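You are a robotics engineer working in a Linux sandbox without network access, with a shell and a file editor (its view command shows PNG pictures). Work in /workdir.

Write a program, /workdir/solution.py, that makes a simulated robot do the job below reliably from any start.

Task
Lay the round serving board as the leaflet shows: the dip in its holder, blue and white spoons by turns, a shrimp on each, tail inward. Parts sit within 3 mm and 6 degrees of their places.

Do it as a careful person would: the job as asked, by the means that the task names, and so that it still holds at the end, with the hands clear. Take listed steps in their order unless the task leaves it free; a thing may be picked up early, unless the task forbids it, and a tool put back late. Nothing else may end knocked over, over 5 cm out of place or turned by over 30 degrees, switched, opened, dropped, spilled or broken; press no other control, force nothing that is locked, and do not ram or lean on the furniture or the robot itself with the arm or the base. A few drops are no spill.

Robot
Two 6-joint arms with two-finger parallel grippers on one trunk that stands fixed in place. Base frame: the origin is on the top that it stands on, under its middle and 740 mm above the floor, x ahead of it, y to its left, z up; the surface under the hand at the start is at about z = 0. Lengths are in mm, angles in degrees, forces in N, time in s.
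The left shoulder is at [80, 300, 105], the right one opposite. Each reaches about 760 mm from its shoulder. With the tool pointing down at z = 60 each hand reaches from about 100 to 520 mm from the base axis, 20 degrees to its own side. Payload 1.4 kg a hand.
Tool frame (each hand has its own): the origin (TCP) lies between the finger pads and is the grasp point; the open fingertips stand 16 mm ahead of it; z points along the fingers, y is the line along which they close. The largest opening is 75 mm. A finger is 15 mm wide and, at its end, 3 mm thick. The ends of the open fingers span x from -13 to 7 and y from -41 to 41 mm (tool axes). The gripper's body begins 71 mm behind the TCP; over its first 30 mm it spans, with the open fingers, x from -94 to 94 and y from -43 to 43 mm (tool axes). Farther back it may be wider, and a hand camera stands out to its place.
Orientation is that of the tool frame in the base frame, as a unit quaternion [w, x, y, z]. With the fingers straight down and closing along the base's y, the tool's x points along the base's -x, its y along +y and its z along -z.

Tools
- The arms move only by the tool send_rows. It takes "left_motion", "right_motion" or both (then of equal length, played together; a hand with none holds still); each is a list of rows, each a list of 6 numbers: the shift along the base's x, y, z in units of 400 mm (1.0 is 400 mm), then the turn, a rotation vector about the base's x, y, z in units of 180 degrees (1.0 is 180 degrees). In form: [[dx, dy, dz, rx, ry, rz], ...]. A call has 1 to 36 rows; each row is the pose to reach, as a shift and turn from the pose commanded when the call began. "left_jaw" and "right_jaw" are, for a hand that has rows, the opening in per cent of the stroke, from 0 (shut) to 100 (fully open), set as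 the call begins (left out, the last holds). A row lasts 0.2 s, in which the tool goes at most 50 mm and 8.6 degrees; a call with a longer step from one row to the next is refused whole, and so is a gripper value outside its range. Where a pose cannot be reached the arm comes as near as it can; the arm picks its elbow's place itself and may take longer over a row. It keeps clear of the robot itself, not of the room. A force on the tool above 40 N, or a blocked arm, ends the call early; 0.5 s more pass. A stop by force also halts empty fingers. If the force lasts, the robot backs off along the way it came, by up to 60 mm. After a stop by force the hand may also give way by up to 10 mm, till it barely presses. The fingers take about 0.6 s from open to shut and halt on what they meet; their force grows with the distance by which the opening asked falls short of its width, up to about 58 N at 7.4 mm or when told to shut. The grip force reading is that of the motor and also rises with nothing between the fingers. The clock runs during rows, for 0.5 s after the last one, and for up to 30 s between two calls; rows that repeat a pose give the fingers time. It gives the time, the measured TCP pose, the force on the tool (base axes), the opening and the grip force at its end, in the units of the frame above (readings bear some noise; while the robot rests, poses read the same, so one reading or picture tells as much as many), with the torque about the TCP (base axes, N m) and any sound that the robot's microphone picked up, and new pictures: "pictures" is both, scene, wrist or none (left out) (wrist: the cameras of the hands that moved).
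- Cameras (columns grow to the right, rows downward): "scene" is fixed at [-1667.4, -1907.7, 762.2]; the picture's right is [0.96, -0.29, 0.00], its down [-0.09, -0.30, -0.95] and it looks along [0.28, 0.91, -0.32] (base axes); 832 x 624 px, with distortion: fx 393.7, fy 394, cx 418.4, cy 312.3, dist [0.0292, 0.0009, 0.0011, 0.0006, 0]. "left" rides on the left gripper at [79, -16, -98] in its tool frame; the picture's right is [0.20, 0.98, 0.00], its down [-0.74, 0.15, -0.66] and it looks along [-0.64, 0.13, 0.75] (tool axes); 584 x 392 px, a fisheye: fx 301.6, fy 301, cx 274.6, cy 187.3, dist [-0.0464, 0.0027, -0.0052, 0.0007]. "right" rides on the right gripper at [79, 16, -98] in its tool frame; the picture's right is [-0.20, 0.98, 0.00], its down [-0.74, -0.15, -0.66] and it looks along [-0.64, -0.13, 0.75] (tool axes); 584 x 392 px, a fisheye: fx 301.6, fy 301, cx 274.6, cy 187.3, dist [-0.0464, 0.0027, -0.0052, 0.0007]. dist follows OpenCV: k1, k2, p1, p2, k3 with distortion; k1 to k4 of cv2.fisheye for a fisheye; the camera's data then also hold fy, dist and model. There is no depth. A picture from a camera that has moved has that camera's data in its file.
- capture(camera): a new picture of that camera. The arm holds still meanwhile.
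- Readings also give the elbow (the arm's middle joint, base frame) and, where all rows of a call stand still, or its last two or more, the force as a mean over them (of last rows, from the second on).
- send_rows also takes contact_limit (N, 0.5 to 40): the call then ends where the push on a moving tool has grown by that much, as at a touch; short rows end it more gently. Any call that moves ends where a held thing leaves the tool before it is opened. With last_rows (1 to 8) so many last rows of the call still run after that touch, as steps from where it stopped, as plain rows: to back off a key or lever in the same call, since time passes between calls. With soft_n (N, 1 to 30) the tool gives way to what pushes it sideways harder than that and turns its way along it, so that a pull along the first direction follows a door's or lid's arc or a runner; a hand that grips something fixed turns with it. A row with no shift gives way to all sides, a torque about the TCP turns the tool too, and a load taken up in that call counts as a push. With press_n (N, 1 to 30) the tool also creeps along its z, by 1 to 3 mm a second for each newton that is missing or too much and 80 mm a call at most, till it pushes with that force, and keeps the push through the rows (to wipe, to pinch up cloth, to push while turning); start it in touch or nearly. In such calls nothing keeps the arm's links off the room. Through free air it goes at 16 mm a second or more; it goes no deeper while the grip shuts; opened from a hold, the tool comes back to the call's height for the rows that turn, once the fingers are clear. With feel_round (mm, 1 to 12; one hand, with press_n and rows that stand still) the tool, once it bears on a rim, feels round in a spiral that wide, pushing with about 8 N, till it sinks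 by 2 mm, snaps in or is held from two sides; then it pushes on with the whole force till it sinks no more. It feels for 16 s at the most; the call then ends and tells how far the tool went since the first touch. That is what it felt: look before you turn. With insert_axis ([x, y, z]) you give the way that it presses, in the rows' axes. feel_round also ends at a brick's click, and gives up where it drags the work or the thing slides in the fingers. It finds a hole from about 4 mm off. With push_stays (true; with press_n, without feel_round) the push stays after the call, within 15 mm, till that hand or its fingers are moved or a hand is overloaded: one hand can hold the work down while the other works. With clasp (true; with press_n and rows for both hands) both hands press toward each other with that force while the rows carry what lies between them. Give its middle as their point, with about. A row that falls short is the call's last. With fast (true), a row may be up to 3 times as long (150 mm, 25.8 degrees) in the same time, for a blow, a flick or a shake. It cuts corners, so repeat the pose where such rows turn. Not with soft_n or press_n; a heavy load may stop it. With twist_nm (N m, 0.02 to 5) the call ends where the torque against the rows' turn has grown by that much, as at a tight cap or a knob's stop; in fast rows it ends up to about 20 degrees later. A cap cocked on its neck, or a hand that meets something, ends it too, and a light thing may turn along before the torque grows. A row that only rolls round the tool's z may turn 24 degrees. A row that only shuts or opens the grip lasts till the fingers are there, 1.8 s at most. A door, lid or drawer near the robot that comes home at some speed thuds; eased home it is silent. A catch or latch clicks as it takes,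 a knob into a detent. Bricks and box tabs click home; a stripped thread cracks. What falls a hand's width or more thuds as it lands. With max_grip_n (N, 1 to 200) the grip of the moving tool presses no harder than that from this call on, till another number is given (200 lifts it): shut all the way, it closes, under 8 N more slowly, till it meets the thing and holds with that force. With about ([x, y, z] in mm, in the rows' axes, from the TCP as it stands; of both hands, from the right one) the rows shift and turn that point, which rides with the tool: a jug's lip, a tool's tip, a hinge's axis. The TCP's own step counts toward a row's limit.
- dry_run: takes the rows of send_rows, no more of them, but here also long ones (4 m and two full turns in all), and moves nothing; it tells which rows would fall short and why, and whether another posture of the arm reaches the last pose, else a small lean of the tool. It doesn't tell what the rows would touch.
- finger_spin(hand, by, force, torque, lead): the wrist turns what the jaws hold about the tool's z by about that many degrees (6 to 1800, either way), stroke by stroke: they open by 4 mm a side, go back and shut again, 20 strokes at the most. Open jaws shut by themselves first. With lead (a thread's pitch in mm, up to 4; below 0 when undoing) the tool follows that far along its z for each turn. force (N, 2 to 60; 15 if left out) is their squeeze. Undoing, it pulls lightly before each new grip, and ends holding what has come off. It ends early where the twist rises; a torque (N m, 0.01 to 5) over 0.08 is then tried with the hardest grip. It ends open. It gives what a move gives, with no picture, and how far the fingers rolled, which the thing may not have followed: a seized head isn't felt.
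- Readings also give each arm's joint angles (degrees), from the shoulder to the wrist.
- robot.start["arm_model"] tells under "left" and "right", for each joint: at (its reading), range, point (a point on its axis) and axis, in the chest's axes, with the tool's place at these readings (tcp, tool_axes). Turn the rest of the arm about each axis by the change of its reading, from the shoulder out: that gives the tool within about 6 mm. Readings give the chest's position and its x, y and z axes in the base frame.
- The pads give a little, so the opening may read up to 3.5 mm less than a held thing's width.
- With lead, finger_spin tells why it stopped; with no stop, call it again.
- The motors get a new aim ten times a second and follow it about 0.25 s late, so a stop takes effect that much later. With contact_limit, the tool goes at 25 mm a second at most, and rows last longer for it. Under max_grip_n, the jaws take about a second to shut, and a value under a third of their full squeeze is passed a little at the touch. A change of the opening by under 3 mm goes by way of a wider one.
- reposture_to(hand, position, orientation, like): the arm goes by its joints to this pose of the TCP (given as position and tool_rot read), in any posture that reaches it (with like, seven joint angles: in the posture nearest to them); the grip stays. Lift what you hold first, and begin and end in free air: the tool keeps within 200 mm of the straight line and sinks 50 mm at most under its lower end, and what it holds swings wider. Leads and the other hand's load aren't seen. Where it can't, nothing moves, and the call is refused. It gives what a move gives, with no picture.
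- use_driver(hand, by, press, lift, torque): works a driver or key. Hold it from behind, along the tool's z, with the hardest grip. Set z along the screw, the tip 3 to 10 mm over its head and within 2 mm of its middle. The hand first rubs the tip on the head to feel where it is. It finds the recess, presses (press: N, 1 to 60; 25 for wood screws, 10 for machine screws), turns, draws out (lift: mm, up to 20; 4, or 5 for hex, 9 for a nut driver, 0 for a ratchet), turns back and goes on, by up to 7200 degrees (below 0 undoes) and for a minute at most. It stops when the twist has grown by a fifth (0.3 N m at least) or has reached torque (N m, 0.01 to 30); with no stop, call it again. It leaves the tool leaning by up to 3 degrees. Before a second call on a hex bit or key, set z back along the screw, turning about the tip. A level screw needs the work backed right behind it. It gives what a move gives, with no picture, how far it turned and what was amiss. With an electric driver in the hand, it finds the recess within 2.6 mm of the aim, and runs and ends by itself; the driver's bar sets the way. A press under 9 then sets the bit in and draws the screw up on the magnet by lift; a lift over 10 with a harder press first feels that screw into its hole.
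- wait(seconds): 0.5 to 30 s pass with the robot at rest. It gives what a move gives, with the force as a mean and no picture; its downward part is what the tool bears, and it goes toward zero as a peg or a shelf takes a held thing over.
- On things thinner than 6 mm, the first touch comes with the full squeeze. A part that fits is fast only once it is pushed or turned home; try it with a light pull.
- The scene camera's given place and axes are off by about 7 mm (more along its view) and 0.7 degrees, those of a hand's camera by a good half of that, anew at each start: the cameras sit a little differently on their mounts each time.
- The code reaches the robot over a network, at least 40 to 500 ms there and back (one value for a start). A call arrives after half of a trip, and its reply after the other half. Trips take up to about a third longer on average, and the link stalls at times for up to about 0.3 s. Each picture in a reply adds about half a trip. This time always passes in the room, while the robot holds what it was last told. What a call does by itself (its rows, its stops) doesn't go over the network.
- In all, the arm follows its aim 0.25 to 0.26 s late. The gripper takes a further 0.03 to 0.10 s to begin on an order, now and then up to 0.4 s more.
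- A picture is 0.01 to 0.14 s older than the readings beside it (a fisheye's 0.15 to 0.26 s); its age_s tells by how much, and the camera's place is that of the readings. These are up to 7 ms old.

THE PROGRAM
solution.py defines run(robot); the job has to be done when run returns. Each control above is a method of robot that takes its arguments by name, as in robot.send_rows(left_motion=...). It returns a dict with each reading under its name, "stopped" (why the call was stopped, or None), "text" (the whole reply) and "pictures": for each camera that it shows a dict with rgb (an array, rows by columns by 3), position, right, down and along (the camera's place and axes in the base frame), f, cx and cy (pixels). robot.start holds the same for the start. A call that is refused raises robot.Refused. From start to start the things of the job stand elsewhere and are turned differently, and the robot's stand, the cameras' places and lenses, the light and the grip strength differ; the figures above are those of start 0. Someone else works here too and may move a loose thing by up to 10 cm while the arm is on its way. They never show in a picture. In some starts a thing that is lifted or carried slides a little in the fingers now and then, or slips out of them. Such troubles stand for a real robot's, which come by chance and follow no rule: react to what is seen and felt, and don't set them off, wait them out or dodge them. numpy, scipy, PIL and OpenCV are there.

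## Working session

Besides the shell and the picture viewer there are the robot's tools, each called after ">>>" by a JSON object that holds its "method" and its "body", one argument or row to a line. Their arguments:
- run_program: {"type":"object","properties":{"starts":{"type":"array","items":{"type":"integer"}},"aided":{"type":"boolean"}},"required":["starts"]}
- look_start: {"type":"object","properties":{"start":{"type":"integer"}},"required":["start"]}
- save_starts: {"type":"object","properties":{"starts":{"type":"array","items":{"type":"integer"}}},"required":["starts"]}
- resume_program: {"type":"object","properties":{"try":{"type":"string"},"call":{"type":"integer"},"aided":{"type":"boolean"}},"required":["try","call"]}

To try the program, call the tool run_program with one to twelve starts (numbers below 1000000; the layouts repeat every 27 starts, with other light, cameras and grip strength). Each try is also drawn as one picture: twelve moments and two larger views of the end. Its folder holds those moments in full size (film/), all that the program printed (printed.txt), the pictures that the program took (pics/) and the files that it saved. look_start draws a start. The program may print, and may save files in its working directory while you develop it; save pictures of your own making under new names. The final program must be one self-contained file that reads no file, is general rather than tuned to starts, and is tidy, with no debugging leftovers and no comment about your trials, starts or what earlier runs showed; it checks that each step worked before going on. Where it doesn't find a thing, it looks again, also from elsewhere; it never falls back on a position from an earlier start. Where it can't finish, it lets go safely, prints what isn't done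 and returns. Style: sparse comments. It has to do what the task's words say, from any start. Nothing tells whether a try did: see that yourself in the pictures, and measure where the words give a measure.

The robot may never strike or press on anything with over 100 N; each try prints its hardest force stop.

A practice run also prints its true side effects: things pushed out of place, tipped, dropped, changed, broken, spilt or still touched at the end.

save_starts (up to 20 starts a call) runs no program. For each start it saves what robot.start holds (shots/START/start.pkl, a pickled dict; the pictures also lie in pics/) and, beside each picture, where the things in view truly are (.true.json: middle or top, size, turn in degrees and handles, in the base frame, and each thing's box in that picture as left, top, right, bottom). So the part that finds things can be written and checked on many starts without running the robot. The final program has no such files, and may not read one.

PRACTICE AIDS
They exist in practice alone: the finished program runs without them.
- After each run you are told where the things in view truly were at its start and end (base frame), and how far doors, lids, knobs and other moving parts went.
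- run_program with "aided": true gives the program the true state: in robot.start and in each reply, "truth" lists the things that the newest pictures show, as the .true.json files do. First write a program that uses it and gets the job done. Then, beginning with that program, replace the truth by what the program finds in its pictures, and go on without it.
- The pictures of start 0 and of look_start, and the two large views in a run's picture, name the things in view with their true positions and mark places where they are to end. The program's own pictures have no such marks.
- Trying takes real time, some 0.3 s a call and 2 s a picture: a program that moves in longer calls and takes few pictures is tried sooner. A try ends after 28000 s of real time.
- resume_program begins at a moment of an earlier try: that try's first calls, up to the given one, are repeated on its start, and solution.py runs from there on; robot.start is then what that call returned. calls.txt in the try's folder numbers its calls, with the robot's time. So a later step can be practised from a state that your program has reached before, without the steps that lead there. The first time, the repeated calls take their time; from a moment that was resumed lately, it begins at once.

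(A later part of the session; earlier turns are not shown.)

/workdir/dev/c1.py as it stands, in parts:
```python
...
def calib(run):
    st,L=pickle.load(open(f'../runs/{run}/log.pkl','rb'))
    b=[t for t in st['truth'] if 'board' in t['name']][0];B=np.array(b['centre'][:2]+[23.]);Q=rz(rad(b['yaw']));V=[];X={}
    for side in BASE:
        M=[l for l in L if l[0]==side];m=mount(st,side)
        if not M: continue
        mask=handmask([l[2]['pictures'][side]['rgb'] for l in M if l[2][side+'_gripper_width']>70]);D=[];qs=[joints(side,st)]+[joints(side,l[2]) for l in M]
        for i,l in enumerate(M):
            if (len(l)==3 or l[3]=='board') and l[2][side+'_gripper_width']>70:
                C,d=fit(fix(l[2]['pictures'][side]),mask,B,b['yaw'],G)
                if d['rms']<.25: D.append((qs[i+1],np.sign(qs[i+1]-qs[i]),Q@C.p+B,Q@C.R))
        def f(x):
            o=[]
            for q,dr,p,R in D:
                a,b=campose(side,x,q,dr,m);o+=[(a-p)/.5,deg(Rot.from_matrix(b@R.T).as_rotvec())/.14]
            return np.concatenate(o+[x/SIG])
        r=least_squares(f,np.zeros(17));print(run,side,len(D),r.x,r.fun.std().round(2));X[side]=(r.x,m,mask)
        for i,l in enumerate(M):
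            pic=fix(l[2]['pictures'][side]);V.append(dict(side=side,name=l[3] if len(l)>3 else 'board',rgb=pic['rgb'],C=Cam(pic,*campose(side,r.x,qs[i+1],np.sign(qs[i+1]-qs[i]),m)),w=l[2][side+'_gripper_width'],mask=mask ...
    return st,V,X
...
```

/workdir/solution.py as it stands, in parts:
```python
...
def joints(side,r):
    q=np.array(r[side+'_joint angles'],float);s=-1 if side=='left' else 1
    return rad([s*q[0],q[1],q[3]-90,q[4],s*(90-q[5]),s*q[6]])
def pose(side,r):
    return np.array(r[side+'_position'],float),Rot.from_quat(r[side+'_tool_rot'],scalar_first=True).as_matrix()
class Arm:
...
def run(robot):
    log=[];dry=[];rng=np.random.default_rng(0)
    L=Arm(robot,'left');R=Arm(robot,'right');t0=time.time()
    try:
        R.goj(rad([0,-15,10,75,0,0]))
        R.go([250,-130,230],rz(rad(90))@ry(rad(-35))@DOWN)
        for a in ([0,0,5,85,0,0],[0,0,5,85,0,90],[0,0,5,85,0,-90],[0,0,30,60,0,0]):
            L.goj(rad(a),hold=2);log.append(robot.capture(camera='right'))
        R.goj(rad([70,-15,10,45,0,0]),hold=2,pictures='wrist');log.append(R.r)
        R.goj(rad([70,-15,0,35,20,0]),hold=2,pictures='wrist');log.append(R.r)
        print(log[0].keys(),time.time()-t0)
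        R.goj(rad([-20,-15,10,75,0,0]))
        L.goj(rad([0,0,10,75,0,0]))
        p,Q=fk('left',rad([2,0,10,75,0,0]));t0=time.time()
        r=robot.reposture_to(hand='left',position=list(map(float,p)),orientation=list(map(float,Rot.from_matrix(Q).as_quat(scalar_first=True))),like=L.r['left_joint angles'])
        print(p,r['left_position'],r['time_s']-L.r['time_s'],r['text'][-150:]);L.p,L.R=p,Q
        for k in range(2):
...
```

View /workdir/view/m.png

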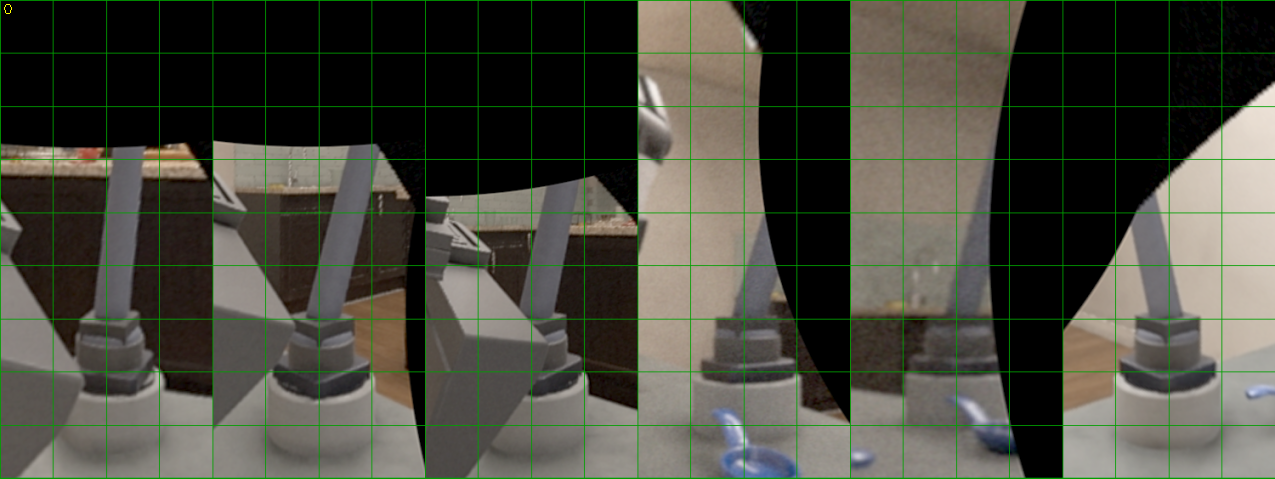

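```bash
mkdir -p /workdir/src; cd /workdir/src; cat > 10_geometry.py <<'E'
"""Lays the round serving board: holder, dip, blue spoons, white spoons, shrimps.

The arms first look over the table and calibrate themselves on what they see. Each part is then
found by its outline, carried level, measured in the fingers, set down and checked.
Lengths are in mm, angles in degrees; a pose is a 4 x 4 matrix.
"""
import itertools

import cv2
import numpy as np
from scipy.ndimage import gaussian_filter1d
from scipy.spatial.transform import Rotation

norm = np.linalg.norm
inv = np.linalg.inv


class Trouble(Exception):
    """A step did not work out."""


# Geometry

def turn(axis, angle):
    a = np.radians(angle)
    i, j = (axis + 1) % 3, (axis + 2) % 3
    pose = np.tile(np.eye(4), np.shape(a) + (1, 1))
    pose[..., i, i] = pose[..., j, j] = np.cos(a)
    pose[..., j, i] = np.sin(a)
    pose[..., i, j] = -np.sin(a)
    return pose


def shift(x=0.0, y=0.0, z=0.0):
    pose = np.tile(np.eye(4), np.broadcast(x, y, z).shape + (1, 1))
    pose[..., 0, 3], pose[..., 1, 3], pose[..., 2, 3] = x, y, z
    return pose


def frame(rotation, position):
    pose = shift(*position)
    pose[:3, :3] = rotation.as_matrix()
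    return pose


def apply(pose, points):
    return np.asarray(points) @ np.swapaxes(pose[..., :3, :3], -1, -2) + pose[..., None, :3, 3]


def nudge(pose, step):
    """The pose shifted by step[:3] and turned about its own origin by step[3:], in outer axes."""
    moved = pose.copy()
    moved[:3, :3] = cv2.Rodrigues(np.radians(np.asarray(step[3:], float)))[0] @ pose[:3, :3]
    moved[:3, 3] += step[:3]
    return moved


def between(a, b):
    """The step that nudges pose a to pose b."""
    spin = Rotation.from_matrix(b[:3, :3] @ a[:3, :3].T).as_rotvec(degrees=True)
    return np.r_[b[:3, 3] - a[:3, 3], spin]


def wrap(angle, period=360):
    return (angle + period / 2) % period - period / 2


def bearing(y, x):
    return np.degrees(np.arctan2(y, x))


def yaw_of(pose):
    return bearing(pose[..., 1, 0], pose[..., 0, 0])


def tilt_of(pose):
    return np.degrees(np.arccos(np.clip(pose[..., 2, 2], -1, 1)))


def unit(v):
    return v / (norm(v, axis=-1, keepdims=True) + 1e-12)


def apart(a, b):
    return norm(a[:2, 3] - b[:2, 3])


E
cat > 20_kinematics.py <<'E'
# Kinematics, in the frame of an arm's foot at shoulder height

UPPER, FORE, FORE_RISE, WRIST, CRANK, HAND = 264.0, 245.0, 60.0, 74.0, 44.0, 166.3
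JOINT_MIN = np.array([-148, -88, -88, -88, -88, -118.0])
JOINT_MAX = np.array([148, 118, 85, 88, 88, 118.0])
DOWN = turn(1, 180)
STROKE = 75.0


def links(q):
    """Poses of upper arm, forearm, wrist and tool."""
    q = np.moveaxis(np.asarray(q, float), -1, 0)
    upper = turn(2, q[0]) @ shift(20) @ turn(1, q[1])
    fore = upper @ shift(z=UPPER) @ turn(1, q[2])
    wrist = fore @ shift(FORE, 0, FORE_RISE) @ turn(1, q[3])
    roll = wrist @ shift(WRIST) @ turn(2, q[4]) @ turn(0, q[5])
    return upper, fore, wrist, roll @ (shift(HAND, 0, -CRANK) @ turn(1, 90))


def wrist_centre(tool):
    return tool[..., :3, 3] - CRANK * tool[..., :3, 0] - HAND * tool[..., :3, 2]


def joints_for(tool):
    """Joint angles for tool poses, NaN beyond reach."""
    w = wrist_centre(tool)
    swing = bearing(w[..., 1], w[..., 0])
    m = turn(2, -swing) @ tool @ turn(1, -90)
    pitch = np.arctan2(-m[..., 2, 0], m[..., 0, 0])
    r = np.hypot(w[..., 0], w[..., 1]) - 20 - WRIST * np.cos(pitch)
    z = w[..., 2] + WRIST * np.sin(pitch)
    fore, span = np.hypot(FORE, FORE_RISE), np.hypot(r, z)
    with np.errstate(invalid="ignore"):
        lean = np.arccos((UPPER**2 + span**2 - fore**2) / (2 * UPPER * span))
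        bend = np.arccos((span**2 - UPPER**2 - fore**2) / (2 * UPPER * fore))
    shoulder = bearing(r, z) - np.degrees(lean)
    elbow = np.degrees(bend) - bearing(FORE, FORE_RISE)
    side = np.degrees(np.arcsin(np.clip(m[..., 1, 0], -1, 1)))
    roll = bearing(-m[..., 1, 2], m[..., 1, 1])
    return np.stack([swing, shoulder, elbow, np.degrees(pitch) - shoulder - elbow, side, roll], -1)


def joint_room(q):
    """Degrees left to the nearest joint stop or to a stretched elbow."""
    room = np.minimum(q - JOINT_MIN, JOINT_MAX - q).min(-1)
    return np.nan_to_num(np.minimum(room, q[..., 2] + 66), nan=-90)


def to_polar(tool):
    """Wrist bearing and radius, tool height, tool yaw against the arm, tool pitch and roll."""
    w = wrist_centre(tool)
    swing = bearing(w[1], w[0])
    yaw, pitch, roll = Rotation.from_matrix((tool @ DOWN)[:3, :3]).as_euler("ZYX", degrees=True)
    return np.array([swing, np.hypot(w[0], w[1]), tool[2, 3], wrap(yaw - swing), pitch, roll])


def from_polar(polar):
    swing, radius, height, yaw, pitch, roll = np.moveaxis(polar, -1, 0)
    tool = turn(2, swing + yaw) @ turn(1, pitch) @ turn(0, roll) @ DOWN
    w = wrist_centre(tool)
    a = np.radians(swing)
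    return shift(radius * np.cos(a) - w[..., 0], radius * np.sin(a) - w[..., 1], height) @ tool


def beads(a, b, count):
    """Balls (x, y, z, radius) strung from a to b."""
    return np.linspace(a, b, count)


UPPER_BALLS = beads((0, 0, 0, 38), (0, 0, UPPER, 36), 12)
FORE_BALLS = np.vstack([[(25, 0, 30, 42)], beads((60, 0, 60, 36), (FORE, 0, 60, 34), 7)])
WRIST_BALLS = np.array([(37, 0, 0, 33), (40, 0, 40, 26), (74, 0, 45, 31), (74, 0, 72, 33)])


def hand_balls(opening, sign):
    finger = np.vstack([
        beads((-5, 1.3, 10.5, 2.5), (4, 1.3, 10.5, 2.5), 3),
        beads((-12, 2, 3, 3), (4, 2, 3, 3), 4),
        beads((-22, 3.5, -9, 4), (3, 3.5, -9, 4), 4),
        beads((-32, 6, -23, 6), (1, 6, -23, 6), 4),
        beads((-48, 10, -40, 9), (-1, 10, -40, 9), 4),
        beads((-87, 14, -63, 12), (-3, 14, -63, 12), 6)]) + (0, opening / 2, 0, 0)
    side = np.vstack([finger, beads((-80, 30, -82, 15), (-8, 30, -82, 15), 4)])
    return np.vstack([side, side * (1, -1, 1, 1),
                      beads((-44, 0, -105, 32), (-44, 0, -HAND, 32), 3),
                      beads((0, 0, -125, 9), (60, -12 * sign, -116, 9), 4),
                      [(87, -17 * sign, -108, 21)]])


E
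cat > 30_arm.py <<'E'
# One arm: its readings, its calibration and its moves

# Calibration: joint zeros (6), camera mount (6), foot shift (3) and foot tilt (2).
CAL_MEAN = np.array([0, .4, -.2, .6, 0, 0, 0, 0, -2, 0, 0, 0, 0, 0, -4, 0, -.6])
CAL_SPREAD = np.array([.5, .5, .5, 2, 2, 2, 3, 3, 3, .3, .3, .3, 6, 5, 3, .6, .6])
BACKLASH = np.array([.15, .02, 0, .03, .07, .06])
FRICTION = np.array([.33, .55, .4, .35, .3, .33])
REST = np.array([0, -25, 22, 83, 0, 0.0])


class Arm:
    def __init__(self, robot, side):
        self.robot, self.side = robot, side
        self.sign = s = 1 if side == "left" else -1
        self.foot = shift(60, 300 * s, 105)
        axes = [[.2034 * s, -.7385, -.6428], [.9791, .1534 * s, .1334 * s], [0, -.6565, .7543]]
        self.mount = frame(Rotation.from_matrix(axes), (78.5, -16.3 * s, -97.8))
        self.cal = CAL_MEAN.copy()
        self.play = np.zeros(6)
        self.q = None
        self.read(robot.start)
        self.aim = self.q.copy()

    def read(self, reply, path=()):
        s, side = self.sign, self.side
        a = reply[side + "_joint angles"]
        direct = np.array([-s * a[0], a[1], a[3] - 90, a[4], s * (a[5] - 90), -s * a[6]])
        probe = links(direct + np.vstack([np.zeros(6), .1 * np.eye(6)]))[3][:, :3, 3]
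        slope = (probe[1:] - probe[0]) / .1
        miss = reply[side + "_position"] - self.foot[:3, 3] - probe[0]
        q = direct + np.linalg.solve(slope @ slope.T + 12 * np.eye(6), slope @ miss)
        if self.q is not None:
            link = self.q + self.play
            for row in path:
                passed = np.clip(link, row - BACKLASH, row + BACKLASH)
                link = np.where(abs(row - q) > 1.2, passed, link)
            self.play = np.clip(link - q, -BACKLASH, BACKLASH)
        self.q = q
        self.opening = reply[side + "_gripper_width"]

    def base(self, cal=None):
        cal = self.cal if cal is None else cal
        return nudge(self.foot, np.r_[cal[12:], 0])

    def camera_mount(self, cal=None):
        return nudge(self.mount, (self.cal if cal is None else cal)[6:12])

    def bias(self, q, cal=None):
        """True minus read joint angles: zero offsets and the droop of the wrist."""
        bias = np.zeros(np.shape(q)) + (self.cal if cal is None else cal)[:6]
        pitch = np.radians(q[..., 1:4].sum(-1))
        bias[..., 3] += .35 * np.cos(pitch)
        bias[..., 4] -= .27 * np.sin(np.radians(q[..., 4])) * np.sin(pitch)
        return bias

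    def tool(self, q=None, cal=None):
        """The true pose of the tool at these (or the present) readings."""
        q = self.q + self.play if q is None else q
        return self.base(cal) @ links(q + self.bias(q, cal))[3]

    def solve(self, tool):
        q = joints_for(inv(self.base()) @ tool)
        return q - self.bias(q - self.cal[:6])

    def balls(self, q, opening):
        """Centres and radii of the balls that cover upper arm, forearm, wrist and hand."""
        groups = UPPER_BALLS, FORE_BALLS, WRIST_BALLS, hand_balls(opening, self.sign)
        base = self.base()
        return [(apply(base @ link, group[:, :3]), group[:, 3])
                for link, group in zip(links(q + self.bias(q)), groups)]

    def rows(self, path):
        poses = links(np.vstack([self.aim, path]))[3]
        return [(between(poses[0], pose) / np.repeat([400, 180], 3)).tolist() for pose in poses[1:]]


def paced(path, step=42.0, swing=7.8):
    """Rows along a dense joint path, short enough for the robot, and eased at both ends."""
    tool = links(path)[3]
    cosine = (np.einsum("nij,nij->n", tool[1:, :3, :3], tool[:-1, :3, :3]) - 1) / 2
    cost = np.max([norm(np.diff(tool[:, :3, 3], axis=0), axis=1) / step,
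                   np.degrees(np.arccos(np.clip(cosine, -1, 1))) / swing,
                   abs(np.diff(path, axis=0)).max(1) / (1.3 * swing)], 0)
    run = np.r_[0, np.cumsum(cost + 1e-9)]
    total = run[-1]
    marks = [total]
    if total > .8:
        marks = np.r_[np.linspace(.4, total - .3, int(np.ceil(total - .7)) + 1), total]
    return np.stack([np.interp(marks, run, joint) for joint in path.T], 1)


def drive(paths, opening=None, **options):
    """Sends joint paths ({arm: rows}) and returns the last reply. Raises Trouble on a stop."""
    count = max(len(path) for path in paths.values())
    pictures = options.pop("pictures", "none")
    for begin in range(0, count, 36):
        index = np.arange(begin, min(begin + 36, count))
        parts = {arm: np.asarray(path)[np.minimum(index, len(path) - 1)]
                 for arm, path in paths.items()}
        for arm, part in parts.items():
            options[arm.side + "_motion"] = arm.rows(part)
            if opening is not None and begin == 0:
                options[arm.side + "_jaw"] = float(np.clip(100 * opening / STROKE, 0, 100))
            else:
                options.pop(arm.side + "_jaw", None)
        reply = arm.robot.send_rows(pictures=pictures if begin + 36 >= count else "none", **options)
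        for arm, part in parts.items():
            arm.read(reply, () if reply["stopped"] else part)
            arm.aim = arm.q.copy() if reply["stopped"] else part[-1].copy()
        if reply["stopped"]:
            raise Trouble(reply["stopped"])
    return reply


E
cat > ../dev/rec.py <<'E'


import pickle as _pk, time as _tm
class _Rec:
    def __init__(s, robot):
        s._r = robot; s.start = robot.start; s.Refused = robot.Refused; s.t0 = _tm.time(); s.n = s.np = 0
        s.f = open('log.pkl', 'wb'); s.put('start', {}, robot.start)
    def put(s, name, kw, r):
        r = dict(r)
        if r.get('pictures'):
            s.np += len(r['pictures'])
            r['pictures'] = {c: {**p, 'rgb': cv2.imencode('.png', p['rgb'], [cv2.IMWRITE_PNG_COMPRESSION, 1])[1]} for c, p in r['pictures'].items()}
        _pk.dump((name, kw, r), s.f); s.f.flush()
    def __getattr__(s, name):
        def call(**kw):
            r = getattr(s._r, name)(**kw); s.n += 1; s.last = r; s.put(name, kw, r); return r
        return call
_run = run
def run(robot):
    global _R
    _R = _Rec(robot)
    try: _run(_R)
    finally: print('real %.0f s, cpu %.0f s, %d pics' % (_tm.time() - _R.t0, _tm.process_time(), _R.np))
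E
cat > ../dev/ex6.py <<'E'
SWEEP = [(0, -25, 22, 83, 0, 0), (-35, -25, 30, 80, 0, 15), (-70, -22, 22, 83, 10, 0), (-100, -25, 30, 83, 0, 0),
         (-60, 8, -12, 83, -10, -20), (-22, 10, -15, 80, 12, 15), (22, 10, -15, 80, -12, -15), (60, 8, -12, 83, 10, 20),
         (100, -25, 30, 83, 0, 0), (70, -22, 22, 83, -10, 0), (35, -25, 30, 80, 0, -15)]
def run(robot):
    arms=[Arm(robot,s) for s in('left','right')]
    for q in SWEEP:
        P={a:paced(np.linspace(a.aim,q,40)) for a in arms}
        drive({a:np.vstack([p,p[-1],p[-1]]) for a,p in P.items()},pictures='wrist')
E
cd ..; cat src/[123]0*.py dev/ex6.py dev/rec.py > solution.py; python3 - <<'E'
import sys,pickle;sys.path.insert(0,'/workdir')
from solution import *
np.set_printoptions(precision=2,suppress=True)
class R: start=pickle.load(open('/workdir/shots/5/start.pkl','rb'))
a=Arm(R,'left');print(a.q,a.solve(a.tool()));print(abs(from_polar(to_polar(links(SWEEP[4])[3]))-links(SWEEP[4])[3]).max())
for q in SWEEP[:6]:
    q=np.array(q,float);c,r=a.balls(q,75)[3];print(a.tool(q)[:3,3],(a.tool(q)@a.mount)[:3,3],(c[:,2]-r).min())
E
```

```text
[58.79  1.5  12.53 75.93  0.29 58.79] [58.79  1.5  12.53 75.93  0.29 58.79]
5.684341886080802e-14
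[205.89 300.   170.23] [111.97 283.7  253.34] 156.70290665897107
[176.43 232.12 137.05] [106.88 285.73 228.05] 122.73956780226564
[137.57 169.08 165.28] [ 75.59 240.57 249.18] 145.03264767739074
[ 38.69 181.31 137.2 ] [ 35.61 263.43 233.33] 123.73146808491984
[171.1   18.64 200.64] [106.15  80.25 289.97] 179.21831301591175
[375.17 221.37 206.63] [274.67 244.65 279.78] 183.24013322598344
```

>>> {"method": "run_program", "body": {
  "starts": [27,28,29,30,31,32,33,34,35,36,37,38],
  "aided": true
}}

```text
start 27: the program ran to its end; ended at 35 s after 11 calls; force stops 0; side effects: none; picture: runs/011_start27/film.png
truly, at the start (base frame, mm): round serving board middle [237.0, -57.0, 12.0], turned -82.0 degrees; blue tasting spoon middle [164.0, 173.0, 17.0], turned 151.0 degrees; baked kataifi shrimp middle [216.0, -312.0, 18.0], turned -82.0 degrees; white tasting spoon middle [185.0, 345.0, 17.0], turned -95.0 degrees; baked kataifi shrimp middle [223.0, -408.0, 18.0], turned -91.0 degrees; blue tasting spoon middle [293.0, 178.0, 17.0], turned 81.0 degrees; baked kataifi shrimp middle [324.0, -337.0, 18.0], turned -175.0 degrees; white tasting spoon middle [275.0, 347.0, 17.0], turned 74.0 degrees; baked kataifi shrimp middle [305.0, -608.0, 14.0], turned 46.0 degrees; blue tasting spoon middle [370.0, 199.0, 17.0], turned 94.0 degrees; baked kataifi shrimp middle [463.0, -434.0, 14.0], turned 117.0 degrees; white tasting spoon middle [474.0, 331.0, 17.0], turned 179.0 degrees; baked kataifi shrimp middle [339.0, -402.0, 18.0], turned -90.0 degrees; copper dip holder middle [445.0, 160.0, 14.0], turned -90.0 degrees; pepper dip cup middle [436.0, -187.0, 21.0], turned -168.0 degrees; aluminium oven tray middle [278.0, -358.0, 6.0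], turned -87.0 degrees
truly, at the end (base frame, mm): round serving board middle [237.0, -57.0, 12.0], turned -82.0 degrees; blue tasting spoon middle [164.0, 173.0, 17.0], turned 151.0 degrees; baked kataifi shrimp middle [216.0, -312.0, 18.0], turned -82.0 degrees; white tasting spoon middle [185.0, 345.0, 17.0], turned -95.0 degrees; baked kataifi shrimp middle [223.0, -408.0, 18.0], turned -91.0 degrees; blue tasting spoon middle [293.0, 178.0, 17.0], turned 81.0 degrees; baked kataifi shrimp middle [324.0, -337.0, 18.0], turned -175.0 degrees; white tasting spoon middle [275.0, 347.0, 17.0], turned 74.0 degrees; baked kataifi shrimp middle [305.0, -608.0, 14.0], turned 46.0 degrees; blue tasting spoon middle [370.0, 199.0, 17.0], turned 94.0 degrees; baked kataifi shrimp middle [463.0, -434.0, 14.0], turned 117.0 degrees; white tasting spoon middle [474.0, 331.0, 17.0], turned 179.0 degrees; baked kataifi shrimp middle [339.0, -402.0, 18.0], turned -90.0 degrees; copper dip holder middle [445.0, 160.0, 14.0], turned -90.0 degrees; pepper dip cup middle [436.0, -187.0, 21.0], turned -168.0 degrees; aluminium oven tray middle [278.0, -358.0, 6.0], turned -87.0 degrees
real 48 s, cpu 1 s, 25 pics

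start 28: the program ran to its end; ended at 36 s after 11 calls; force stops 0; side effects: none; picture: runs/011_start28/film.png
truly, at the start (base frame, mm): round serving board middle [262.0, -100.0, 12.0], turned -6.0 degrees; blue tasting spoon middle [117.0, 174.0, 17.0], turned 92.0 degrees; baked kataifi shrimp middle [226.0, -346.0, 18.0], turned -85.0 degrees; white tasting spoon middle [226.0, 345.0, 17.0], turned -85.0 degrees; baked kataifi shrimp middle [114.0, -429.0, 14.0], turned -100.0 degrees; blue tasting spoon middle [248.0, 120.0, 17.0], turned 146.0 degrees; baked kataifi shrimp middle [286.0, -346.0, 18.0], turned -96.0 degrees; white tasting spoon middle [301.0, 356.0, 17.0], turned 92.0 degrees; baked kataifi shrimp middle [331.0, -557.0, 14.0], turned 32.0 degrees; blue tasting spoon middle [363.0, 172.0, 17.0], turned 92.0 degrees; baked kataifi shrimp middle [422.0, -424.0, 15.0], turned -158.0 degrees; white tasting spoon middle [488.0, 325.0, 17.0], turned 70.0 degrees; baked kataifi shrimp middle [318.0, -459.0, 18.0], turned 41.0 degrees; copper dip holder middle [449.0, 196.0, 14.0], turned -83.0 degrees; pepper dip cup middle [456.0, -331.0, 21.0], turned -35.0 degrees; aluminium oven tray middle [285.0, -395.0, 6.0], turned -90.0 degrees
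truly, at the end (base frame, mm): round serving board middle [262.0, -100.0, 12.0], turned -6.0 degrees; blue tasting spoon middle [117.0, 174.0, 17.0], turned 92.0 degrees; baked kataifi shrimp middle [226.0, -346.0, 18.0], turned -85.0 degrees; white tasting spoon middle [226.0, 345.0, 17.0], turned -85.0 degrees; baked kataifi shrimp middle [114.0, -429.0, 14.0], turned -100.0 degrees; blue tasting spoon middle [248.0, 120.0, 17.0], turned 146.0 degrees; baked kataifi shrimp middle [286.0, -346.0, 18.0], turned -96.0 degrees; white tasting spoon middle [301.0, 356.0, 17.0], turned 92.0 degrees; baked kataifi shrimp middle [331.0, -557.0, 14.0], turned 32.0 degrees; blue tasting spoon middle [363.0, 172.0, 17.0], turned 92.0 degrees; baked kataifi shrimp middle [422.0, -424.0, 15.0], turned -158.0 degrees; white tasting spoon middle [488.0, 325.0, 17.0], turned 70.0 degrees; baked kataifi shrimp middle [318.0, -459.0, 18.0], turned 41.0 degrees; copper dip holder middle [449.0, 196.0, 14.0], turned -83.0 degrees; pepper dip cup middle [456.0, -331.0, 21.0], turned -35.0 degrees; aluminium oven tray middle [285.0, -395.0, 6.0], turned -90.0 degrees
real 58 s, cpu 2 s, 25 pics

start 29: the program ran to its end; ended at 31 s after 11 calls; force stops 0; side effects: none; picture: runs/011_start29/film.png
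truly, at the start (base frame, mm): round serving board middle [317.0, -366.0, 12.0], turned -87.0 degrees; blue tasting spoon middle [160.0, -116.0, 17.0], turned -122.0 degrees; baked kataifi shrimp middle [173.0, -667.0, 18.0], turned -99.0 degrees; white tasting spoon middle [168.0, 64.0, 17.0], turned -147.0 degrees; baked kataifi shrimp middle [146.0, -767.0, 18.0], turned 16.0 degrees; blue tasting spoon middle [273.0, -110.0, 17.0], turned 99.0 degrees; baked kataifi shrimp middle [287.0, -746.0, 18.0], turned 179.0 degrees; white tasting spoon middle [298.0, 32.0, 17.0], turned -63.0 degrees; baked kataifi shrimp middle [239.0, -816.0, 18.0], turned -174.0 degrees; blue tasting spoon middle [371.0, -116.0, 17.0], turned 97.0 degrees; baked kataifi shrimp middle [429.0, -565.0, 14.0], turned -123.0 degrees; white tasting spoon middle [479.0, 31.0, 17.0], turned -81.0 degrees; baked kataifi shrimp middle [479.0, -721.0, 14.0], turned -62.0 degrees; copper dip holder middle [458.0, -102.0, 14.0], turned -161.0 degrees; pepper dip cup middle [65.0, -508.0, 21.0], turned 12.0 degrees; brass crank middle [367.0, 338.0, 17.0], turned -78.0 degrees
truly, at the end (base frame, mm): round serving board middle [317.0, -366.0, 12.0], turned -87.0 degrees; blue tasting spoon middle [160.0, -116.0, 17.0], turned -122.0 degrees; baked kataifi shrimp middle [173.0, -667.0, 18.0], turned -99.0 degrees; white tasting spoon middle [168.0, 64.0, 17.0], turned -147.0 degrees; baked kataifi shrimp middle [146.0, -767.0, 18.0], turned 16.0 degrees; blue tasting spoon middle [273.0, -110.0, 17.0], turned 99.0 degrees; baked kataifi shrimp middle [287.0, -746.0, 18.0], turned 179.0 degrees; white tasting spoon middle [298.0, 32.0, 17.0], turned -63.0 degrees; baked kataifi shrimp middle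 [239.0, -816.0, 18.0], turned -174.0 degrees; blue tasting spoon middle [371.0, -116.0, 17.0], turned 97.0 degrees; baked kataifi shrimp middle [429.0, -565.0, 14.0], turned -123.0 degrees; white tasting spoon middle [479.0, 31.0, 17.0], turned -81.0 degrees; baked kataifi shrimp middle [479.0, -721.0, 14.0], turned -62.0 degrees; copper dip holder middle [458.0, -102.0, 14.0], turned -161.0 degrees; pepper dip cup middle [65.0, -508.0, 21.0], turned 12.0 degrees; domed brass lid middle [240.0, 350.0, 12.0], turned -90.0 degrees
real 47 s, cpu 1 s, 25 pics

start 30: the program ran to its end; ended at 30 s after 11 calls; force stops 0; side effects: none; picture: runs/011_start30/film.png
truly, at the start (base frame, mm): round serving board middle [288.0, 236.0, 12.0], turned -95.0 degrees; blue tasting spoon middle [167.0, 519.0, 17.0], turned -105.0 degrees; baked kataifi shrimp middle [123.0, -50.0, 18.0], turned 12.0 degrees; white tasting spoon middle [162.0, 739.0, 17.0], turned 25.0 degrees; baked kataifi shrimp middle [162.0, -158.0, 18.0], turned 50.0 degrees; blue tasting spoon middle [263.0, 462.0, 17.0], turned 86.0 degrees; baked kataifi shrimp middle [239.0, -12.0, 18.0], turned -10.0 degrees; white tasting spoon middle [249.0, 600.0, 17.0], turned 88.0 degrees; baked kataifi shrimp middle [229.0, -121.0, 18.0], turned -62.0 degrees; blue tasting spoon middle [417.0, 478.0, 17.0], turned 113.0 degrees; baked kataifi shrimp middle [397.0, -77.0, 14.0], turned 123.0 degrees; white tasting spoon middle [343.0, 638.0, 17.0], turned -86.0 degrees; baked kataifi shrimp middle [505.0, -87.0, 14.0], turned 80.0 degrees; copper dip holder middle [579.0, 513.0, 14.0], turned -26.0 degrees; pepper dip cup middle [430.0, 50.0, 21.0], turned 1.0 degrees; leaflet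 middle [599.0, 230.0, 133.0], turned -90.0 degrees
truly, at the end (base frame, mm): round serving board middle [288.0, 236.0, 12.0], turned -95.0 degrees; blue tasting spoon middle [167.0, 519.0, 17.0], turned -105.0 degrees; baked kataifi shrimp middle [123.0, -50.0, 18.0], turned 12.0 degrees; white tasting spoon middle [162.0, 739.0, 17.0], turned 25.0 degrees; baked kataifi shrimp middle [162.0, -158.0, 18.0], turned 50.0 degrees; blue tasting spoon middle [263.0, 462.0, 17.0], turned 86.0 degrees; baked kataifi shrimp middle [239.0, -12.0, 18.0], turned -10.0 degrees; white tasting spoon middle [249.0, 600.0, 17.0], turned 88.0 degrees; baked kataifi shrimp middle [229.0, -121.0, 18.0], turned -62.0 degrees; blue tasting spoon middle [417.0, 478.0, 17.0], turned 113.0 degrees; baked kataifi shrimp middle [397.0, -77.0, 14.0], turned 123.0 degrees; white tasting spoon middle [343.0, 638.0, 17.0], turned -86.0 degrees; baked kataifi shrimp middle [505.0, -87.0, 14.0], turned 80.0 degrees; copper dip holder middle [579.0, 513.0, 14.0], turned -26.0 degrees; pepper dip cup middle [430.0, 50.0, 21.0], turned 1.0 degrees; aluminium oven tray middle [209.0, -78.0, 6.0], turned -65.0 degrees
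real 59 s, cpu 2 s, 25 pics

start 31: the program ran to its end; ended at 32 s after 11 calls; force stops 0; side effects: none; picture: runs/011_start31/film.png
truly, at the start (base frame, mm): round serving board middle [264.0, -376.0, 12.0], turned -93.0 degrees; blue tasting spoon middle [95.0, -127.0, 17.0], turned -34.0 degrees; baked kataifi shrimp middle [250.0, -588.0, 18.0], turned -92.0 degrees; white tasting spoon middle [207.0, 23.0, 17.0], turned 91.0 degrees; baked kataifi shrimp middle [80.0, -775.0, 14.0], turned 121.0 degrees; blue tasting spoon middle [263.0, -123.0, 17.0], turned -89.0 degrees; baked kataifi shrimp middle [291.0, -659.0, 18.0], turned -129.0 degrees; white tasting spoon middle [318.0, 81.0, 17.0], turned 72.0 degrees; baked kataifi shrimp middle [211.0, -710.0, 18.0], turned -32.0 degrees; blue tasting spoon middle [356.0, -125.0, 17.0], turned 81.0 degrees; baked kataifi shrimp middle [338.0, -690.0, 18.0], turned -121.0 degrees; white tasting spoon middle [451.0, 67.0, 17.0], turned -34.0 degrees; baked kataifi shrimp middle [269.0, -798.0, 18.0], turned 145.0 degrees; copper dip holder middle [474.0, -77.0, 14.0], turned 75.0 degrees; pepper dip cup middle [473.0, -642.0, 21.0], turned -145.0 degrees; brass crank middle [367.0, 338.0, 17.0], turned -78.0 degrees
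truly, at the end (base frame, mm): round serving board middle [264.0, -376.0, 12.0], turned -93.0 degrees; blue tasting spoon middle [95.0, -127.0, 17.0], turned -34.0 degrees; baked kataifi shrimp middle [250.0, -588.0, 18.0], turned -92.0 degrees; white tasting spoon middle [207.0, 23.0, 17.0], turned 91.0 degrees; baked kataifi shrimp middle [80.0, -775.0, 14.0], turned 121.0 degrees; blue tasting spoon middle [263.0, -123.0, 17.0], turned -89.0 degrees; baked kataifi shrimp middle [291.0, -659.0, 18.0], turned -129.0 degrees; white tasting spoon middle [318.0, 81.0, 17.0], turned 72.0 degrees; baked kataifi shrimp middle [211.0, -710.0, 18.0], turned -32.0 degrees; blue tasting spoon middle [356.0, -125.0, 17.0], turned 81.0 degrees; baked kataifi shrimp middle [338.0, -690.0, 18.0], turned -121.0 degrees; white tasting spoon middle [451.0, 67.0, 17.0], turned -34.0 degrees; baked kataifi shrimp middle [269.0, -798.0, 18.0], turned 145.0 degrees; copper dip holder middle [474.0, -77.0, 14.0], turned 75.0 degrees; pepper dip cup middle [473.0, -642.0, 21.0], turned -145.0 degrees; domed brass lid middle [240.0, 350.0, 12.0], turned -90.0 degrees
real 57 s, cpu 2 s, 25 pics

start 32: the program ran to its end; ended at 30 s after 11 calls; force stops 0; side effects: none; picture: runs/011_start32/film.png
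truly, at the start (base frame, mm): round serving board middle [306.0, 225.0, 12.0], turned -84.0 degrees; blue tasting spoon middle [72.0, 434.0, 17.0], turned -151.0 degrees; baked kataifi shrimp middle [132.0, -75.0, 14.0], turned 15.0 degrees; white tasting spoon middle [143.0, 661.0, 17.0], turned 32.0 degrees; baked kataifi shrimp middle [8.0, -149.0, 14.0], turned 6.0 degrees; blue tasting spoon middle [271.0, 494.0, 17.0], turned -98.0 degrees; baked kataifi shrimp middle [311.0, -113.0, 18.0], turned 92.0 degrees; white tasting spoon middle [308.0, 607.0, 17.0], turned -6.0 degrees; baked kataifi shrimp middle [208.0, -276.0, 14.0], turned -79.0 degrees; blue tasting spoon middle [349.0, 503.0, 17.0], turned 87.0 degrees; baked kataifi shrimp middle [384.0, -30.0, 18.0], turned -75.0 degrees; white tasting spoon middle [520.0, 708.0, 17.0], turned -37.0 degrees; baked kataifi shrimp middle [400.0, -163.0, 18.0], turned 87.0 degrees; copper dip holder middle [455.0, 447.0, 14.0], turned -94.0 degrees; pepper dip cup middle [560.0, -31.0, 21.0], turned -113.0 degrees; aluminium oven tray middle [313.0, -82.0, 6.0], turned -83.0 degrees
truly, at the end (base frame, mm): round serving board middle [306.0, 225.0, 12.0], turned -84.0 degrees; blue tasting spoon middle [72.0, 434.0, 17.0], turned -151.0 degrees; baked kataifi shrimp middle [132.0, -75.0, 14.0], turned 15.0 degrees; white tasting spoon middle [143.0, 661.0, 17.0], turned 32.0 degrees; baked kataifi shrimp middle [8.0, -149.0, 14.0], turned 6.0 degrees; blue tasting spoon middle [271.0, 494.0, 17.0], turned -98.0 degrees; baked kataifi shrimp middle [311.0, -113.0, 18.0], turned 92.0 degrees; white tasting spoon middle [308.0, 607.0, 17.0], turned -6.0 degrees; baked kataifi shrimp middle [208.0, -276.0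, 14.0], turned -79.0 degrees; blue tasting spoon middle [349.0, 503.0, 17.0], turned 87.0 degrees; baked kataifi shrimp middle [384.0, -30.0, 18.0], turned -75.0 degrees; white tasting spoon middle [520.0, 708.0, 17.0], turned -37.0 degrees; baked kataifi shrimp middle [400.0, -163.0, 18.0], turned 87.0 degrees; copper dip holder middle [455.0, 447.0, 14.0], turned -94.0 degrees; pepper dip cup middle [560.0, -31.0, 21.0], turned -113.0 degrees; aluminium oven tray middle [313.0, -82.0, 6.0], turned -83.0 degrees
real 44 s, cpu 1 s, 25 pics

start 33: the program ran to its end; ended at 35 s after 11 calls; force stops 0; side effects: none; picture: runs/011_start33/film.png
truly, at the start (base frame, mm): round serving board middle [327.0, -269.0, 12.0], turned -100.0 degrees; blue tasting spoon middle [65.0, -137.0, 17.0], turned -141.0 degrees; baked kataifi shrimp middle [144.0, -519.0, 18.0], turned -87.0 degrees; white tasting spoon middle [149.0, -4.0, 17.0], turned 144.0 degrees; baked kataifi shrimp middle [142.0, -615.0, 18.0], turned -96.0 degrees; blue tasting spoon middle [294.0, -14.0, 17.0], turned -102.0 degrees; baked kataifi shrimp middle [204.0, -522.0, 18.0], turned -98.0 degrees; white tasting spoon middle [216.0, 144.0, 17.0], turned -79.0 degrees; baked kataifi shrimp middle [198.0, -618.0, 18.0], turned -89.0 degrees; blue tasting spoon middle [391.0, -22.0, 17.0], turned 94.0 degrees; baked kataifi shrimp middle [262.0, -594.0, 18.0], turned 104.0 degrees; white tasting spoon middle [358.0, 133.0, 17.0], turned 107.0 degrees; baked kataifi shrimp middle [372.0, -757.0, 14.0], turned 17.0 degrees; copper dip holder middle [463.0, -47.0, 14.0], turned -89.0 degrees; pepper dip cup middle [428.0, -549.0, 21.0], turned -12.0 degrees; brass crank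 middle [367.0, 438.0, 17.0], turned -78.0 degrees
truly, at the end (base frame, mm): round serving board middle [327.0, -269.0, 12.0], turned -100.0 degrees; blue tasting spoon middle [65.0, -137.0, 17.0], turned -141.0 degrees; baked kataifi shrimp middle [144.0, -519.0, 18.0], turned -87.0 degrees; white tasting spoon middle [149.0, -4.0, 17.0], turned 144.0 degrees; baked kataifi shrimp middle [142.0, -615.0, 18.0], turned -96.0 degrees; blue tasting spoon middle [294.0, -14.0, 17.0], turned -102.0 degrees; baked kataifi shrimp middle [204.0, -522.0, 18.0], turned -98.0 degrees; white tasting spoon middle [216.0, 144.0, 17.0], turned -79.0 degrees; baked kataifi shrimp middle [198.0, -618.0, 18.0], turned -89.0 degrees; blue tasting spoon middle [391.0, -22.0, 17.0], turned 94.0 degrees; baked kataifi shrimp middle [262.0, -594.0, 18.0], turned 104.0 degrees; white tasting spoon middle [358.0, 133.0, 17.0], turned 107.0 degrees; baked kataifi shrimp middle [372.0, -757.0, 14.0], turned 17.0 degrees; copper dip holder middle [463.0, -47.0, 14.0], turned -89.0 degrees; pepper dip cup middle [428.0, -549.0, 21.0], turned -12.0 degrees; domed brass lid middle [240.0, 450.0, 12.0], turned -90.0 degrees
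real 59 s, cpu 2 s, 25 pics

start 34: the program ran to its end; ended at 34 s after 11 calls; force stops 0; side effects: none; picture: runs/011_start34/film.png
truly, at the start (base frame, mm): round serving board middle [275.0, -377.0, 12.0], turned -87.0 degrees; blue tasting spoon middle [184.0, -155.0, 17.0], turned -159.0 degrees; baked kataifi shrimp middle [45.0, -536.0, 14.0], turned -132.0 degrees; white tasting spoon middle [190.0, 118.0, 17.0], turned -161.0 degrees; baked kataifi shrimp middle [66.0, -693.0, 14.0], turned -99.0 degrees; blue tasting spoon middle [303.0, -104.0, 17.0], turned 88.0 degrees; baked kataifi shrimp middle [286.0, -646.0, 18.0], turned -96.0 degrees; white tasting spoon middle [292.0, 41.0, 17.0], turned 92.0 degrees; baked kataifi shrimp middle [284.0, -742.0, 18.0], turned -87.0 degrees; blue tasting spoon middle [404.0, -153.0, 17.0], turned 85.0 degrees; baked kataifi shrimp middle [259.0, -553.0, 14.0], turned -171.0 degrees; white tasting spoon middle [428.0, -8.0, 17.0], turned -160.0 degrees; baked kataifi shrimp middle [357.0, -723.0, 18.0], turned 82.0 degrees; copper dip holder middle [485.0, -149.0, 14.0], turned -162.0 degrees; pepper dip cup middle [450.0, -621.0, 21.0], turned -121.0 degrees; brass crank middle [367.0, 338.0, 17.0], turned -78.0 degrees
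truly, at the end (base frame, mm): round serving board middle [275.0, -377.0, 12.0], turned -87.0 degrees; blue tasting spoon middle [184.0, -155.0, 17.0], turned -159.0 degrees; baked kataifi shrimp middle [45.0, -536.0, 14.0], turned -132.0 degrees; white tasting spoon middle [190.0, 118.0, 17.0], turned -161.0 degrees; baked kataifi shrimp middle [66.0, -693.0, 14.0], turned -99.0 degrees; blue tasting spoon middle [303.0, -104.0, 17.0], turned 88.0 degrees; baked kataifi shrimp middle [286.0, -646.0, 18.0], turned -96.0 degrees; white tasting spoon middle [292.0, 41.0, 17.0], turned 92.0 degrees; baked kataifi shrimp middle [284.0, -742.0, 18.0], turned -87.0 degrees; blue tasting spoon middle [404.0, -153.0, 17.0], turned 85.0 degrees; baked kataifi shrimp middle [259.0, -553.0, 14.0], turned -171.0 degrees; white tasting spoon middle [428.0, -8.0, 17.0], turned -160.0 degrees; baked kataifi shrimp middle [357.0, -723.0, 18.0], turned 82.0 degrees; copper dip holder middle [485.0, -149.0, 14.0], turned -162.0 degrees; pepper dip cup middle [450.0, -621.0, 21.0], turned -121.0 degrees; domed brass lid middle [240.0, 350.0, 12.0], turned -90.0 degrees
real 60 s, cpu 2 s, 25 pics

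start 35: the program ran to its end; ended at 32 s after 11 calls; force stops 0; side effects: none; picture: runs/011_start35/film.png
truly, at the start (base frame, mm): round serving board middle [335.0, -357.0, 12.0], turned 87.0 degrees; baked kataifi shrimp middle [10.0, -501.0, 14.0], turned 62.0 degrees; white tasting spoon middle [123.0, 86.0, 17.0], turned 64.0 degrees; baked kataifi shrimp middle [58.0, -725.0, 14.0], turned 81.0 degrees; blue tasting spoon middle [297.0, -100.0, 17.0], turned 85.0 degrees; baked kataifi shrimp middle [256.0, -644.0, 18.0], turned 69.0 degrees; white tasting spoon middle [301.0, 62.0, 17.0], turned 83.0 degrees; baked kataifi shrimp middle [284.0, -742.0, 18.0], turned -87.0 degrees; blue tasting spoon middle [368.0, -112.0, 17.0], turned 90.0 degrees; baked kataifi shrimp middle [343.0, -646.0, 18.0], turned -88.0 degrees; white tasting spoon middle [489.0, 50.0, 17.0], turned -164.0 degrees; baked kataifi shrimp middle [344.0, -742.0, 18.0], turned -93.0 degrees; copper dip holder middle [448.0, -156.0, 14.0], turned 105.0 degrees; pepper dip cup middle [479.0, -658.0, 21.0], turned 123.0 degrees; brass crank middle [367.0, 338.0, 17.0], turned -78.0 degrees; domed brass lid middle [240.0, 350.0, 12.0], turned -90.0 degrees
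truly, at the end (base frame, mm): round serving board middle [335.0, -357.0, 12.0], turned 87.0 degrees; blue tasting spoon middle [186.0, -59.0, 17.0], turned 91.0 degrees; baked kataifi shrimp middle [10.0, -501.0, 14.0], turned 62.0 degrees; white tasting spoon middle [123.0, 86.0, 17.0], turned 64.0 degrees; baked kataifi shrimp middle [58.0, -725.0, 14.0], turned 81.0 degrees; blue tasting spoon middle [297.0, -100.0, 17.0], turned 85.0 degrees; baked kataifi shrimp middle [256.0, -644.0, 18.0], turned 69.0 degrees; white tasting spoon middle [301.0, 62.0, 17.0], turned 83.0 degrees; baked kataifi shrimp middle [284.0, -742.0, 18.0], turned -87.0 degrees; blue tasting spoon middle [368.0, -112.0, 17.0], turned 90.0 degrees; baked kataifi shrimp middle [343.0, -646.0, 18.0], turned -88.0 degrees; white tasting spoon middle [489.0, 50.0, 17.0], turned -164.0 degrees; baked kataifi shrimp middle [344.0, -742.0, 18.0], turned -93.0 degrees; copper dip holder middle [448.0, -156.0, 14.0], turned 105.0 degrees; pepper dip cup middle [479.0, -658.0, 21.0], turned 123.0 degrees; domed brass lid middle [240.0, 350.0, 12.0], turned -90.0 degrees
real 45 s, cpu 1 s, 25 pics

start 36: the program ran to its end; ended at 30 s after 11 calls; force stops 0; side effects: none; picture: runs/011_start36/film.png
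truly, at the start (base frame, mm): round serving board middle [279.0, -77.0, 12.0], turned -88.0 degrees; blue tasting spoon middle [65.0, 110.0, 17.0], turned -100.0 degrees; baked kataifi shrimp middle [308.0, -258.0, 14.0], turned 158.0 degrees; white tasting spoon middle [205.0, 319.0, 17.0], turned 112.0 degrees; baked kataifi shrimp middle [198.0, -394.0, 18.0], turned -71.0 degrees; blue tasting spoon middle [234.0, 164.0, 17.0], turned 78.0 degrees; baked kataifi shrimp middle [267.0, -377.0, 18.0], turned -103.0 degrees; white tasting spoon middle [295.0, 373.0, 17.0], turned 95.0 degrees; baked kataifi shrimp middle [253.0, -472.0, 18.0], turned -94.0 degrees; blue tasting spoon middle [364.0, 194.0, 17.0], turned -91.0 degrees; baked kataifi shrimp middle [323.0, -384.0, 18.0], turned -95.0 degrees; white tasting spoon middle [473.0, 335.0, 17.0], turned 69.0 degrees; baked kataifi shrimp middle [424.0, -363.0, 14.0], turned -83.0 degrees; copper dip holder middle [481.0, 190.0, 14.0], turned -127.0 degrees; pepper dip cup middle [444.0, -274.0, 21.0], turned -94.0 degrees; aluminium oven tray middle [259.0, -425.0, 6.0], turned -97.0 degrees
truly, at the end (base frame, mm): round serving board middle [279.0, -77.0, 12.0], turned -88.0 degrees; blue tasting spoon middle [65.0, 110.0, 17.0], turned -100.0 degrees; baked kataifi shrimp middle [308.0, -258.0, 14.0], turned 158.0 degrees; white tasting spoon middle [205.0, 319.0, 17.0], turned 112.0 degrees; baked kataifi shrimp middle [198.0, -394.0, 18.0], turned -71.0 degrees; blue tasting spoon middle [234.0, 164.0, 17.0], turned 78.0 degrees; baked kataifi shrimp middle [267.0, -377.0, 18.0], turned -103.0 degrees; white tasting spoon middle [295.0, 373.0, 17.0], turned 95.0 degrees; baked kataifi shrimp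 middle [253.0, -472.0, 18.0], turned -94.0 degrees; blue tasting spoon middle [364.0, 194.0, 17.0], turned -91.0 degrees; baked kataifi shrimp middle [323.0, -384.0, 18.0], turned -95.0 degrees; white tasting spoon middle [473.0, 335.0, 17.0], turned 69.0 degrees; baked kataifi shrimp middle [424.0, -363.0, 14.0], turned -83.0 degrees; copper dip holder middle [481.0, 190.0, 14.0], turned -127.0 degrees; pepper dip cup middle [444.0, -274.0, 21.0], turned -94.0 degrees; aluminium oven tray middle [259.0, -425.0, 6.0], turned -97.0 degrees
real 52 s, cpu 2 s, 25 pics

start 37: the program ran to its end; ended at 29 s after 11 calls; force stops 0; side effects: none; picture: runs/011_start37/film.png
truly, at the start (base frame, mm): round serving board middle [292.0, 20.0, 12.0], turned 60.0 degrees; blue tasting spoon middle [202.0, 303.0, 17.0], turned 82.0 degrees; baked kataifi shrimp middle [211.0, -239.0, 18.0], turned -86.0 degrees; white tasting spoon middle [181.0, 539.0, 17.0], turned 164.0 degrees; baked kataifi shrimp middle [212.0, -335.0, 18.0], turned -95.0 degrees; blue tasting spoon middle [281.0, 305.0, 17.0], turned 94.0 degrees; baked kataifi shrimp middle [285.0, -230.0, 18.0], turned -124.0 degrees; white tasting spoon middle [302.0, 451.0, 17.0], turned 83.0 degrees; baked kataifi shrimp middle [268.0, -336.0, 18.0], turned -88.0 degrees; blue tasting spoon middle [361.0, 302.0, 17.0], turned 93.0 degrees; baked kataifi shrimp middle [428.0, -304.0, 14.0], turned 87.0 degrees; white tasting spoon middle [423.0, 478.0, 17.0], turned -6.0 degrees; baked kataifi shrimp middle [411.0, -431.0, 14.0], turned -15.0 degrees; copper dip holder middle [493.0, 347.0, 14.0], turned -66.0 degrees; pepper dip cup middle [531.0, -249.0, 21.0], turned 74.0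 degrees; aluminium oven tray middle [270.0, -288.0, 6.0], turned -91.0 degrees
truly, at the end (base frame, mm): round serving board middle [292.0, 20.0, 12.0], turned 60.0 degrees; blue tasting spoon middle [202.0, 303.0, 17.0], turned 82.0 degrees; baked kataifi shrimp middle [211.0, -239.0, 18.0], turned -86.0 degrees; white tasting spoon middle [181.0, 539.0, 17.0], turned 164.0 degrees; baked kataifi shrimp middle [212.0, -335.0, 18.0], turned -95.0 degrees; blue tasting spoon middle [281.0, 305.0, 17.0], turned 94.0 degrees; baked kataifi shrimp middle [285.0, -230.0, 18.0], turned -124.0 degrees; white tasting spoon middle [302.0, 451.0, 17.0], turned 83.0 degrees; baked kataifi shrimp middle [268.0, -336.0, 18.0], turned -88.0 degrees; blue tasting spoon middle [361.0, 302.0, 17.0], turned 93.0 degrees; baked kataifi shrimp middle [428.0, -304.0, 14.0], turned 87.0 degrees; white tasting spoon middle [423.0, 478.0, 17.0], turned -6.0 degrees; baked kataifi shrimp middle [411.0, -431.0, 14.0], turned -15.0 degrees; copper dip holder middle [493.0, 347.0, 14.0], turned -66.0 degrees; pepper dip cup middle [531.0, -249.0, 21.0], turned 74.0 degrees; aluminium oven tray middle [270.0, -288.0, 6.0], turned -91.0 degrees
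real 50 s, cpu 2 s, 25 pics

start 38: the program ran to its end; ended at 31 s after 11 calls; force stops 0; side effects: none; picture: runs/011_start38/film.png
truly, at the start (base frame, mm): round serving board middle [264.0, -362.0, 12.0], turned -86.0 degrees; blue tasting spoon middle [96.0, -136.0, 17.0], turned 56.0 degrees; baked kataifi shrimp middle [102.0, -602.0, 18.0], turned -14.0 degrees; white tasting spoon middle [152.0, 33.0, 17.0], turned 14.0 degrees; baked kataifi shrimp middle [133.0, -756.0, 18.0], turned -23.0 degrees; blue tasting spoon middle [260.0, -125.0, 17.0], turned -113.0 degrees; baked kataifi shrimp middle [222.0, -618.0, 18.0], turned 32.0 degrees; white tasting spoon middle [261.0, 56.0, 17.0], turned 92.0 degrees; baked kataifi shrimp middle [202.0, -715.0, 18.0], turned -79.0 degrees; blue tasting spoon middle [391.0, -122.0, 17.0], turned 96.0 degrees; baked kataifi shrimp middle [419.0, -702.0, 14.0], turned 83.0 degrees; white tasting spoon middle [374.0, 89.0, 17.0], turned -10.0 degrees; baked kataifi shrimp middle [321.0, -753.0, 14.0], turned 23.0 degrees; copper dip holder middle [474.0, -77.0, 14.0], turned 32.0 degrees; pepper dip cup middle [404.0, -571.0, 21.0], turned 28.0 degrees; brass crank middle [367.0, 338.0, 17.0], turned -78.0 degrees
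truly, at the end (base frame, mm): round serving board middle [264.0, -362.0, 12.0], turned -86.0 degrees; blue tasting spoon middle [96.0, -136.0, 17.0], turned 56.0 degrees; baked kataifi shrimp middle [102.0, -602.0, 18.0], turned -14.0 degrees; white tasting spoon middle [152.0, 33.0, 17.0], turned 14.0 degrees; baked kataifi shrimp middle [133.0, -756.0, 18.0], turned -23.0 degrees; blue tasting spoon middle [260.0, -125.0, 17.0], turned -113.0 degrees; baked kataifi shrimp middle [222.0, -618.0, 18.0], turned 32.0 degrees; white tasting spoon middle [261.0, 56.0, 17.0], turned 92.0 degrees; baked kataifi shrimp middle [202.0, -715.0, 18.0], turned -79.0 degrees; blue tasting spoon middle [391.0, -122.0, 17.0], turned 96.0 degrees; baked kataifi shrimp middle [419.0, -702.0, 14.0], turned 83.0 degrees; white tasting spoon middle [374.0, 89.0, 17.0], turned -10.0 degrees; baked kataifi shrimp middle [321.0, -753.0, 14.0], turned 23.0 degrees; copper dip holder middle [474.0, -77.0, 14.0], turned 32.0 degrees; pepper dip cup middle [404.0, -571.0, 21.0], turned 28.0 degrees; domed brass lid middle [240.0, 350.0, 12.0], turned -90.0 degrees
real 51 s, cpu 2 s, 25 pics
```

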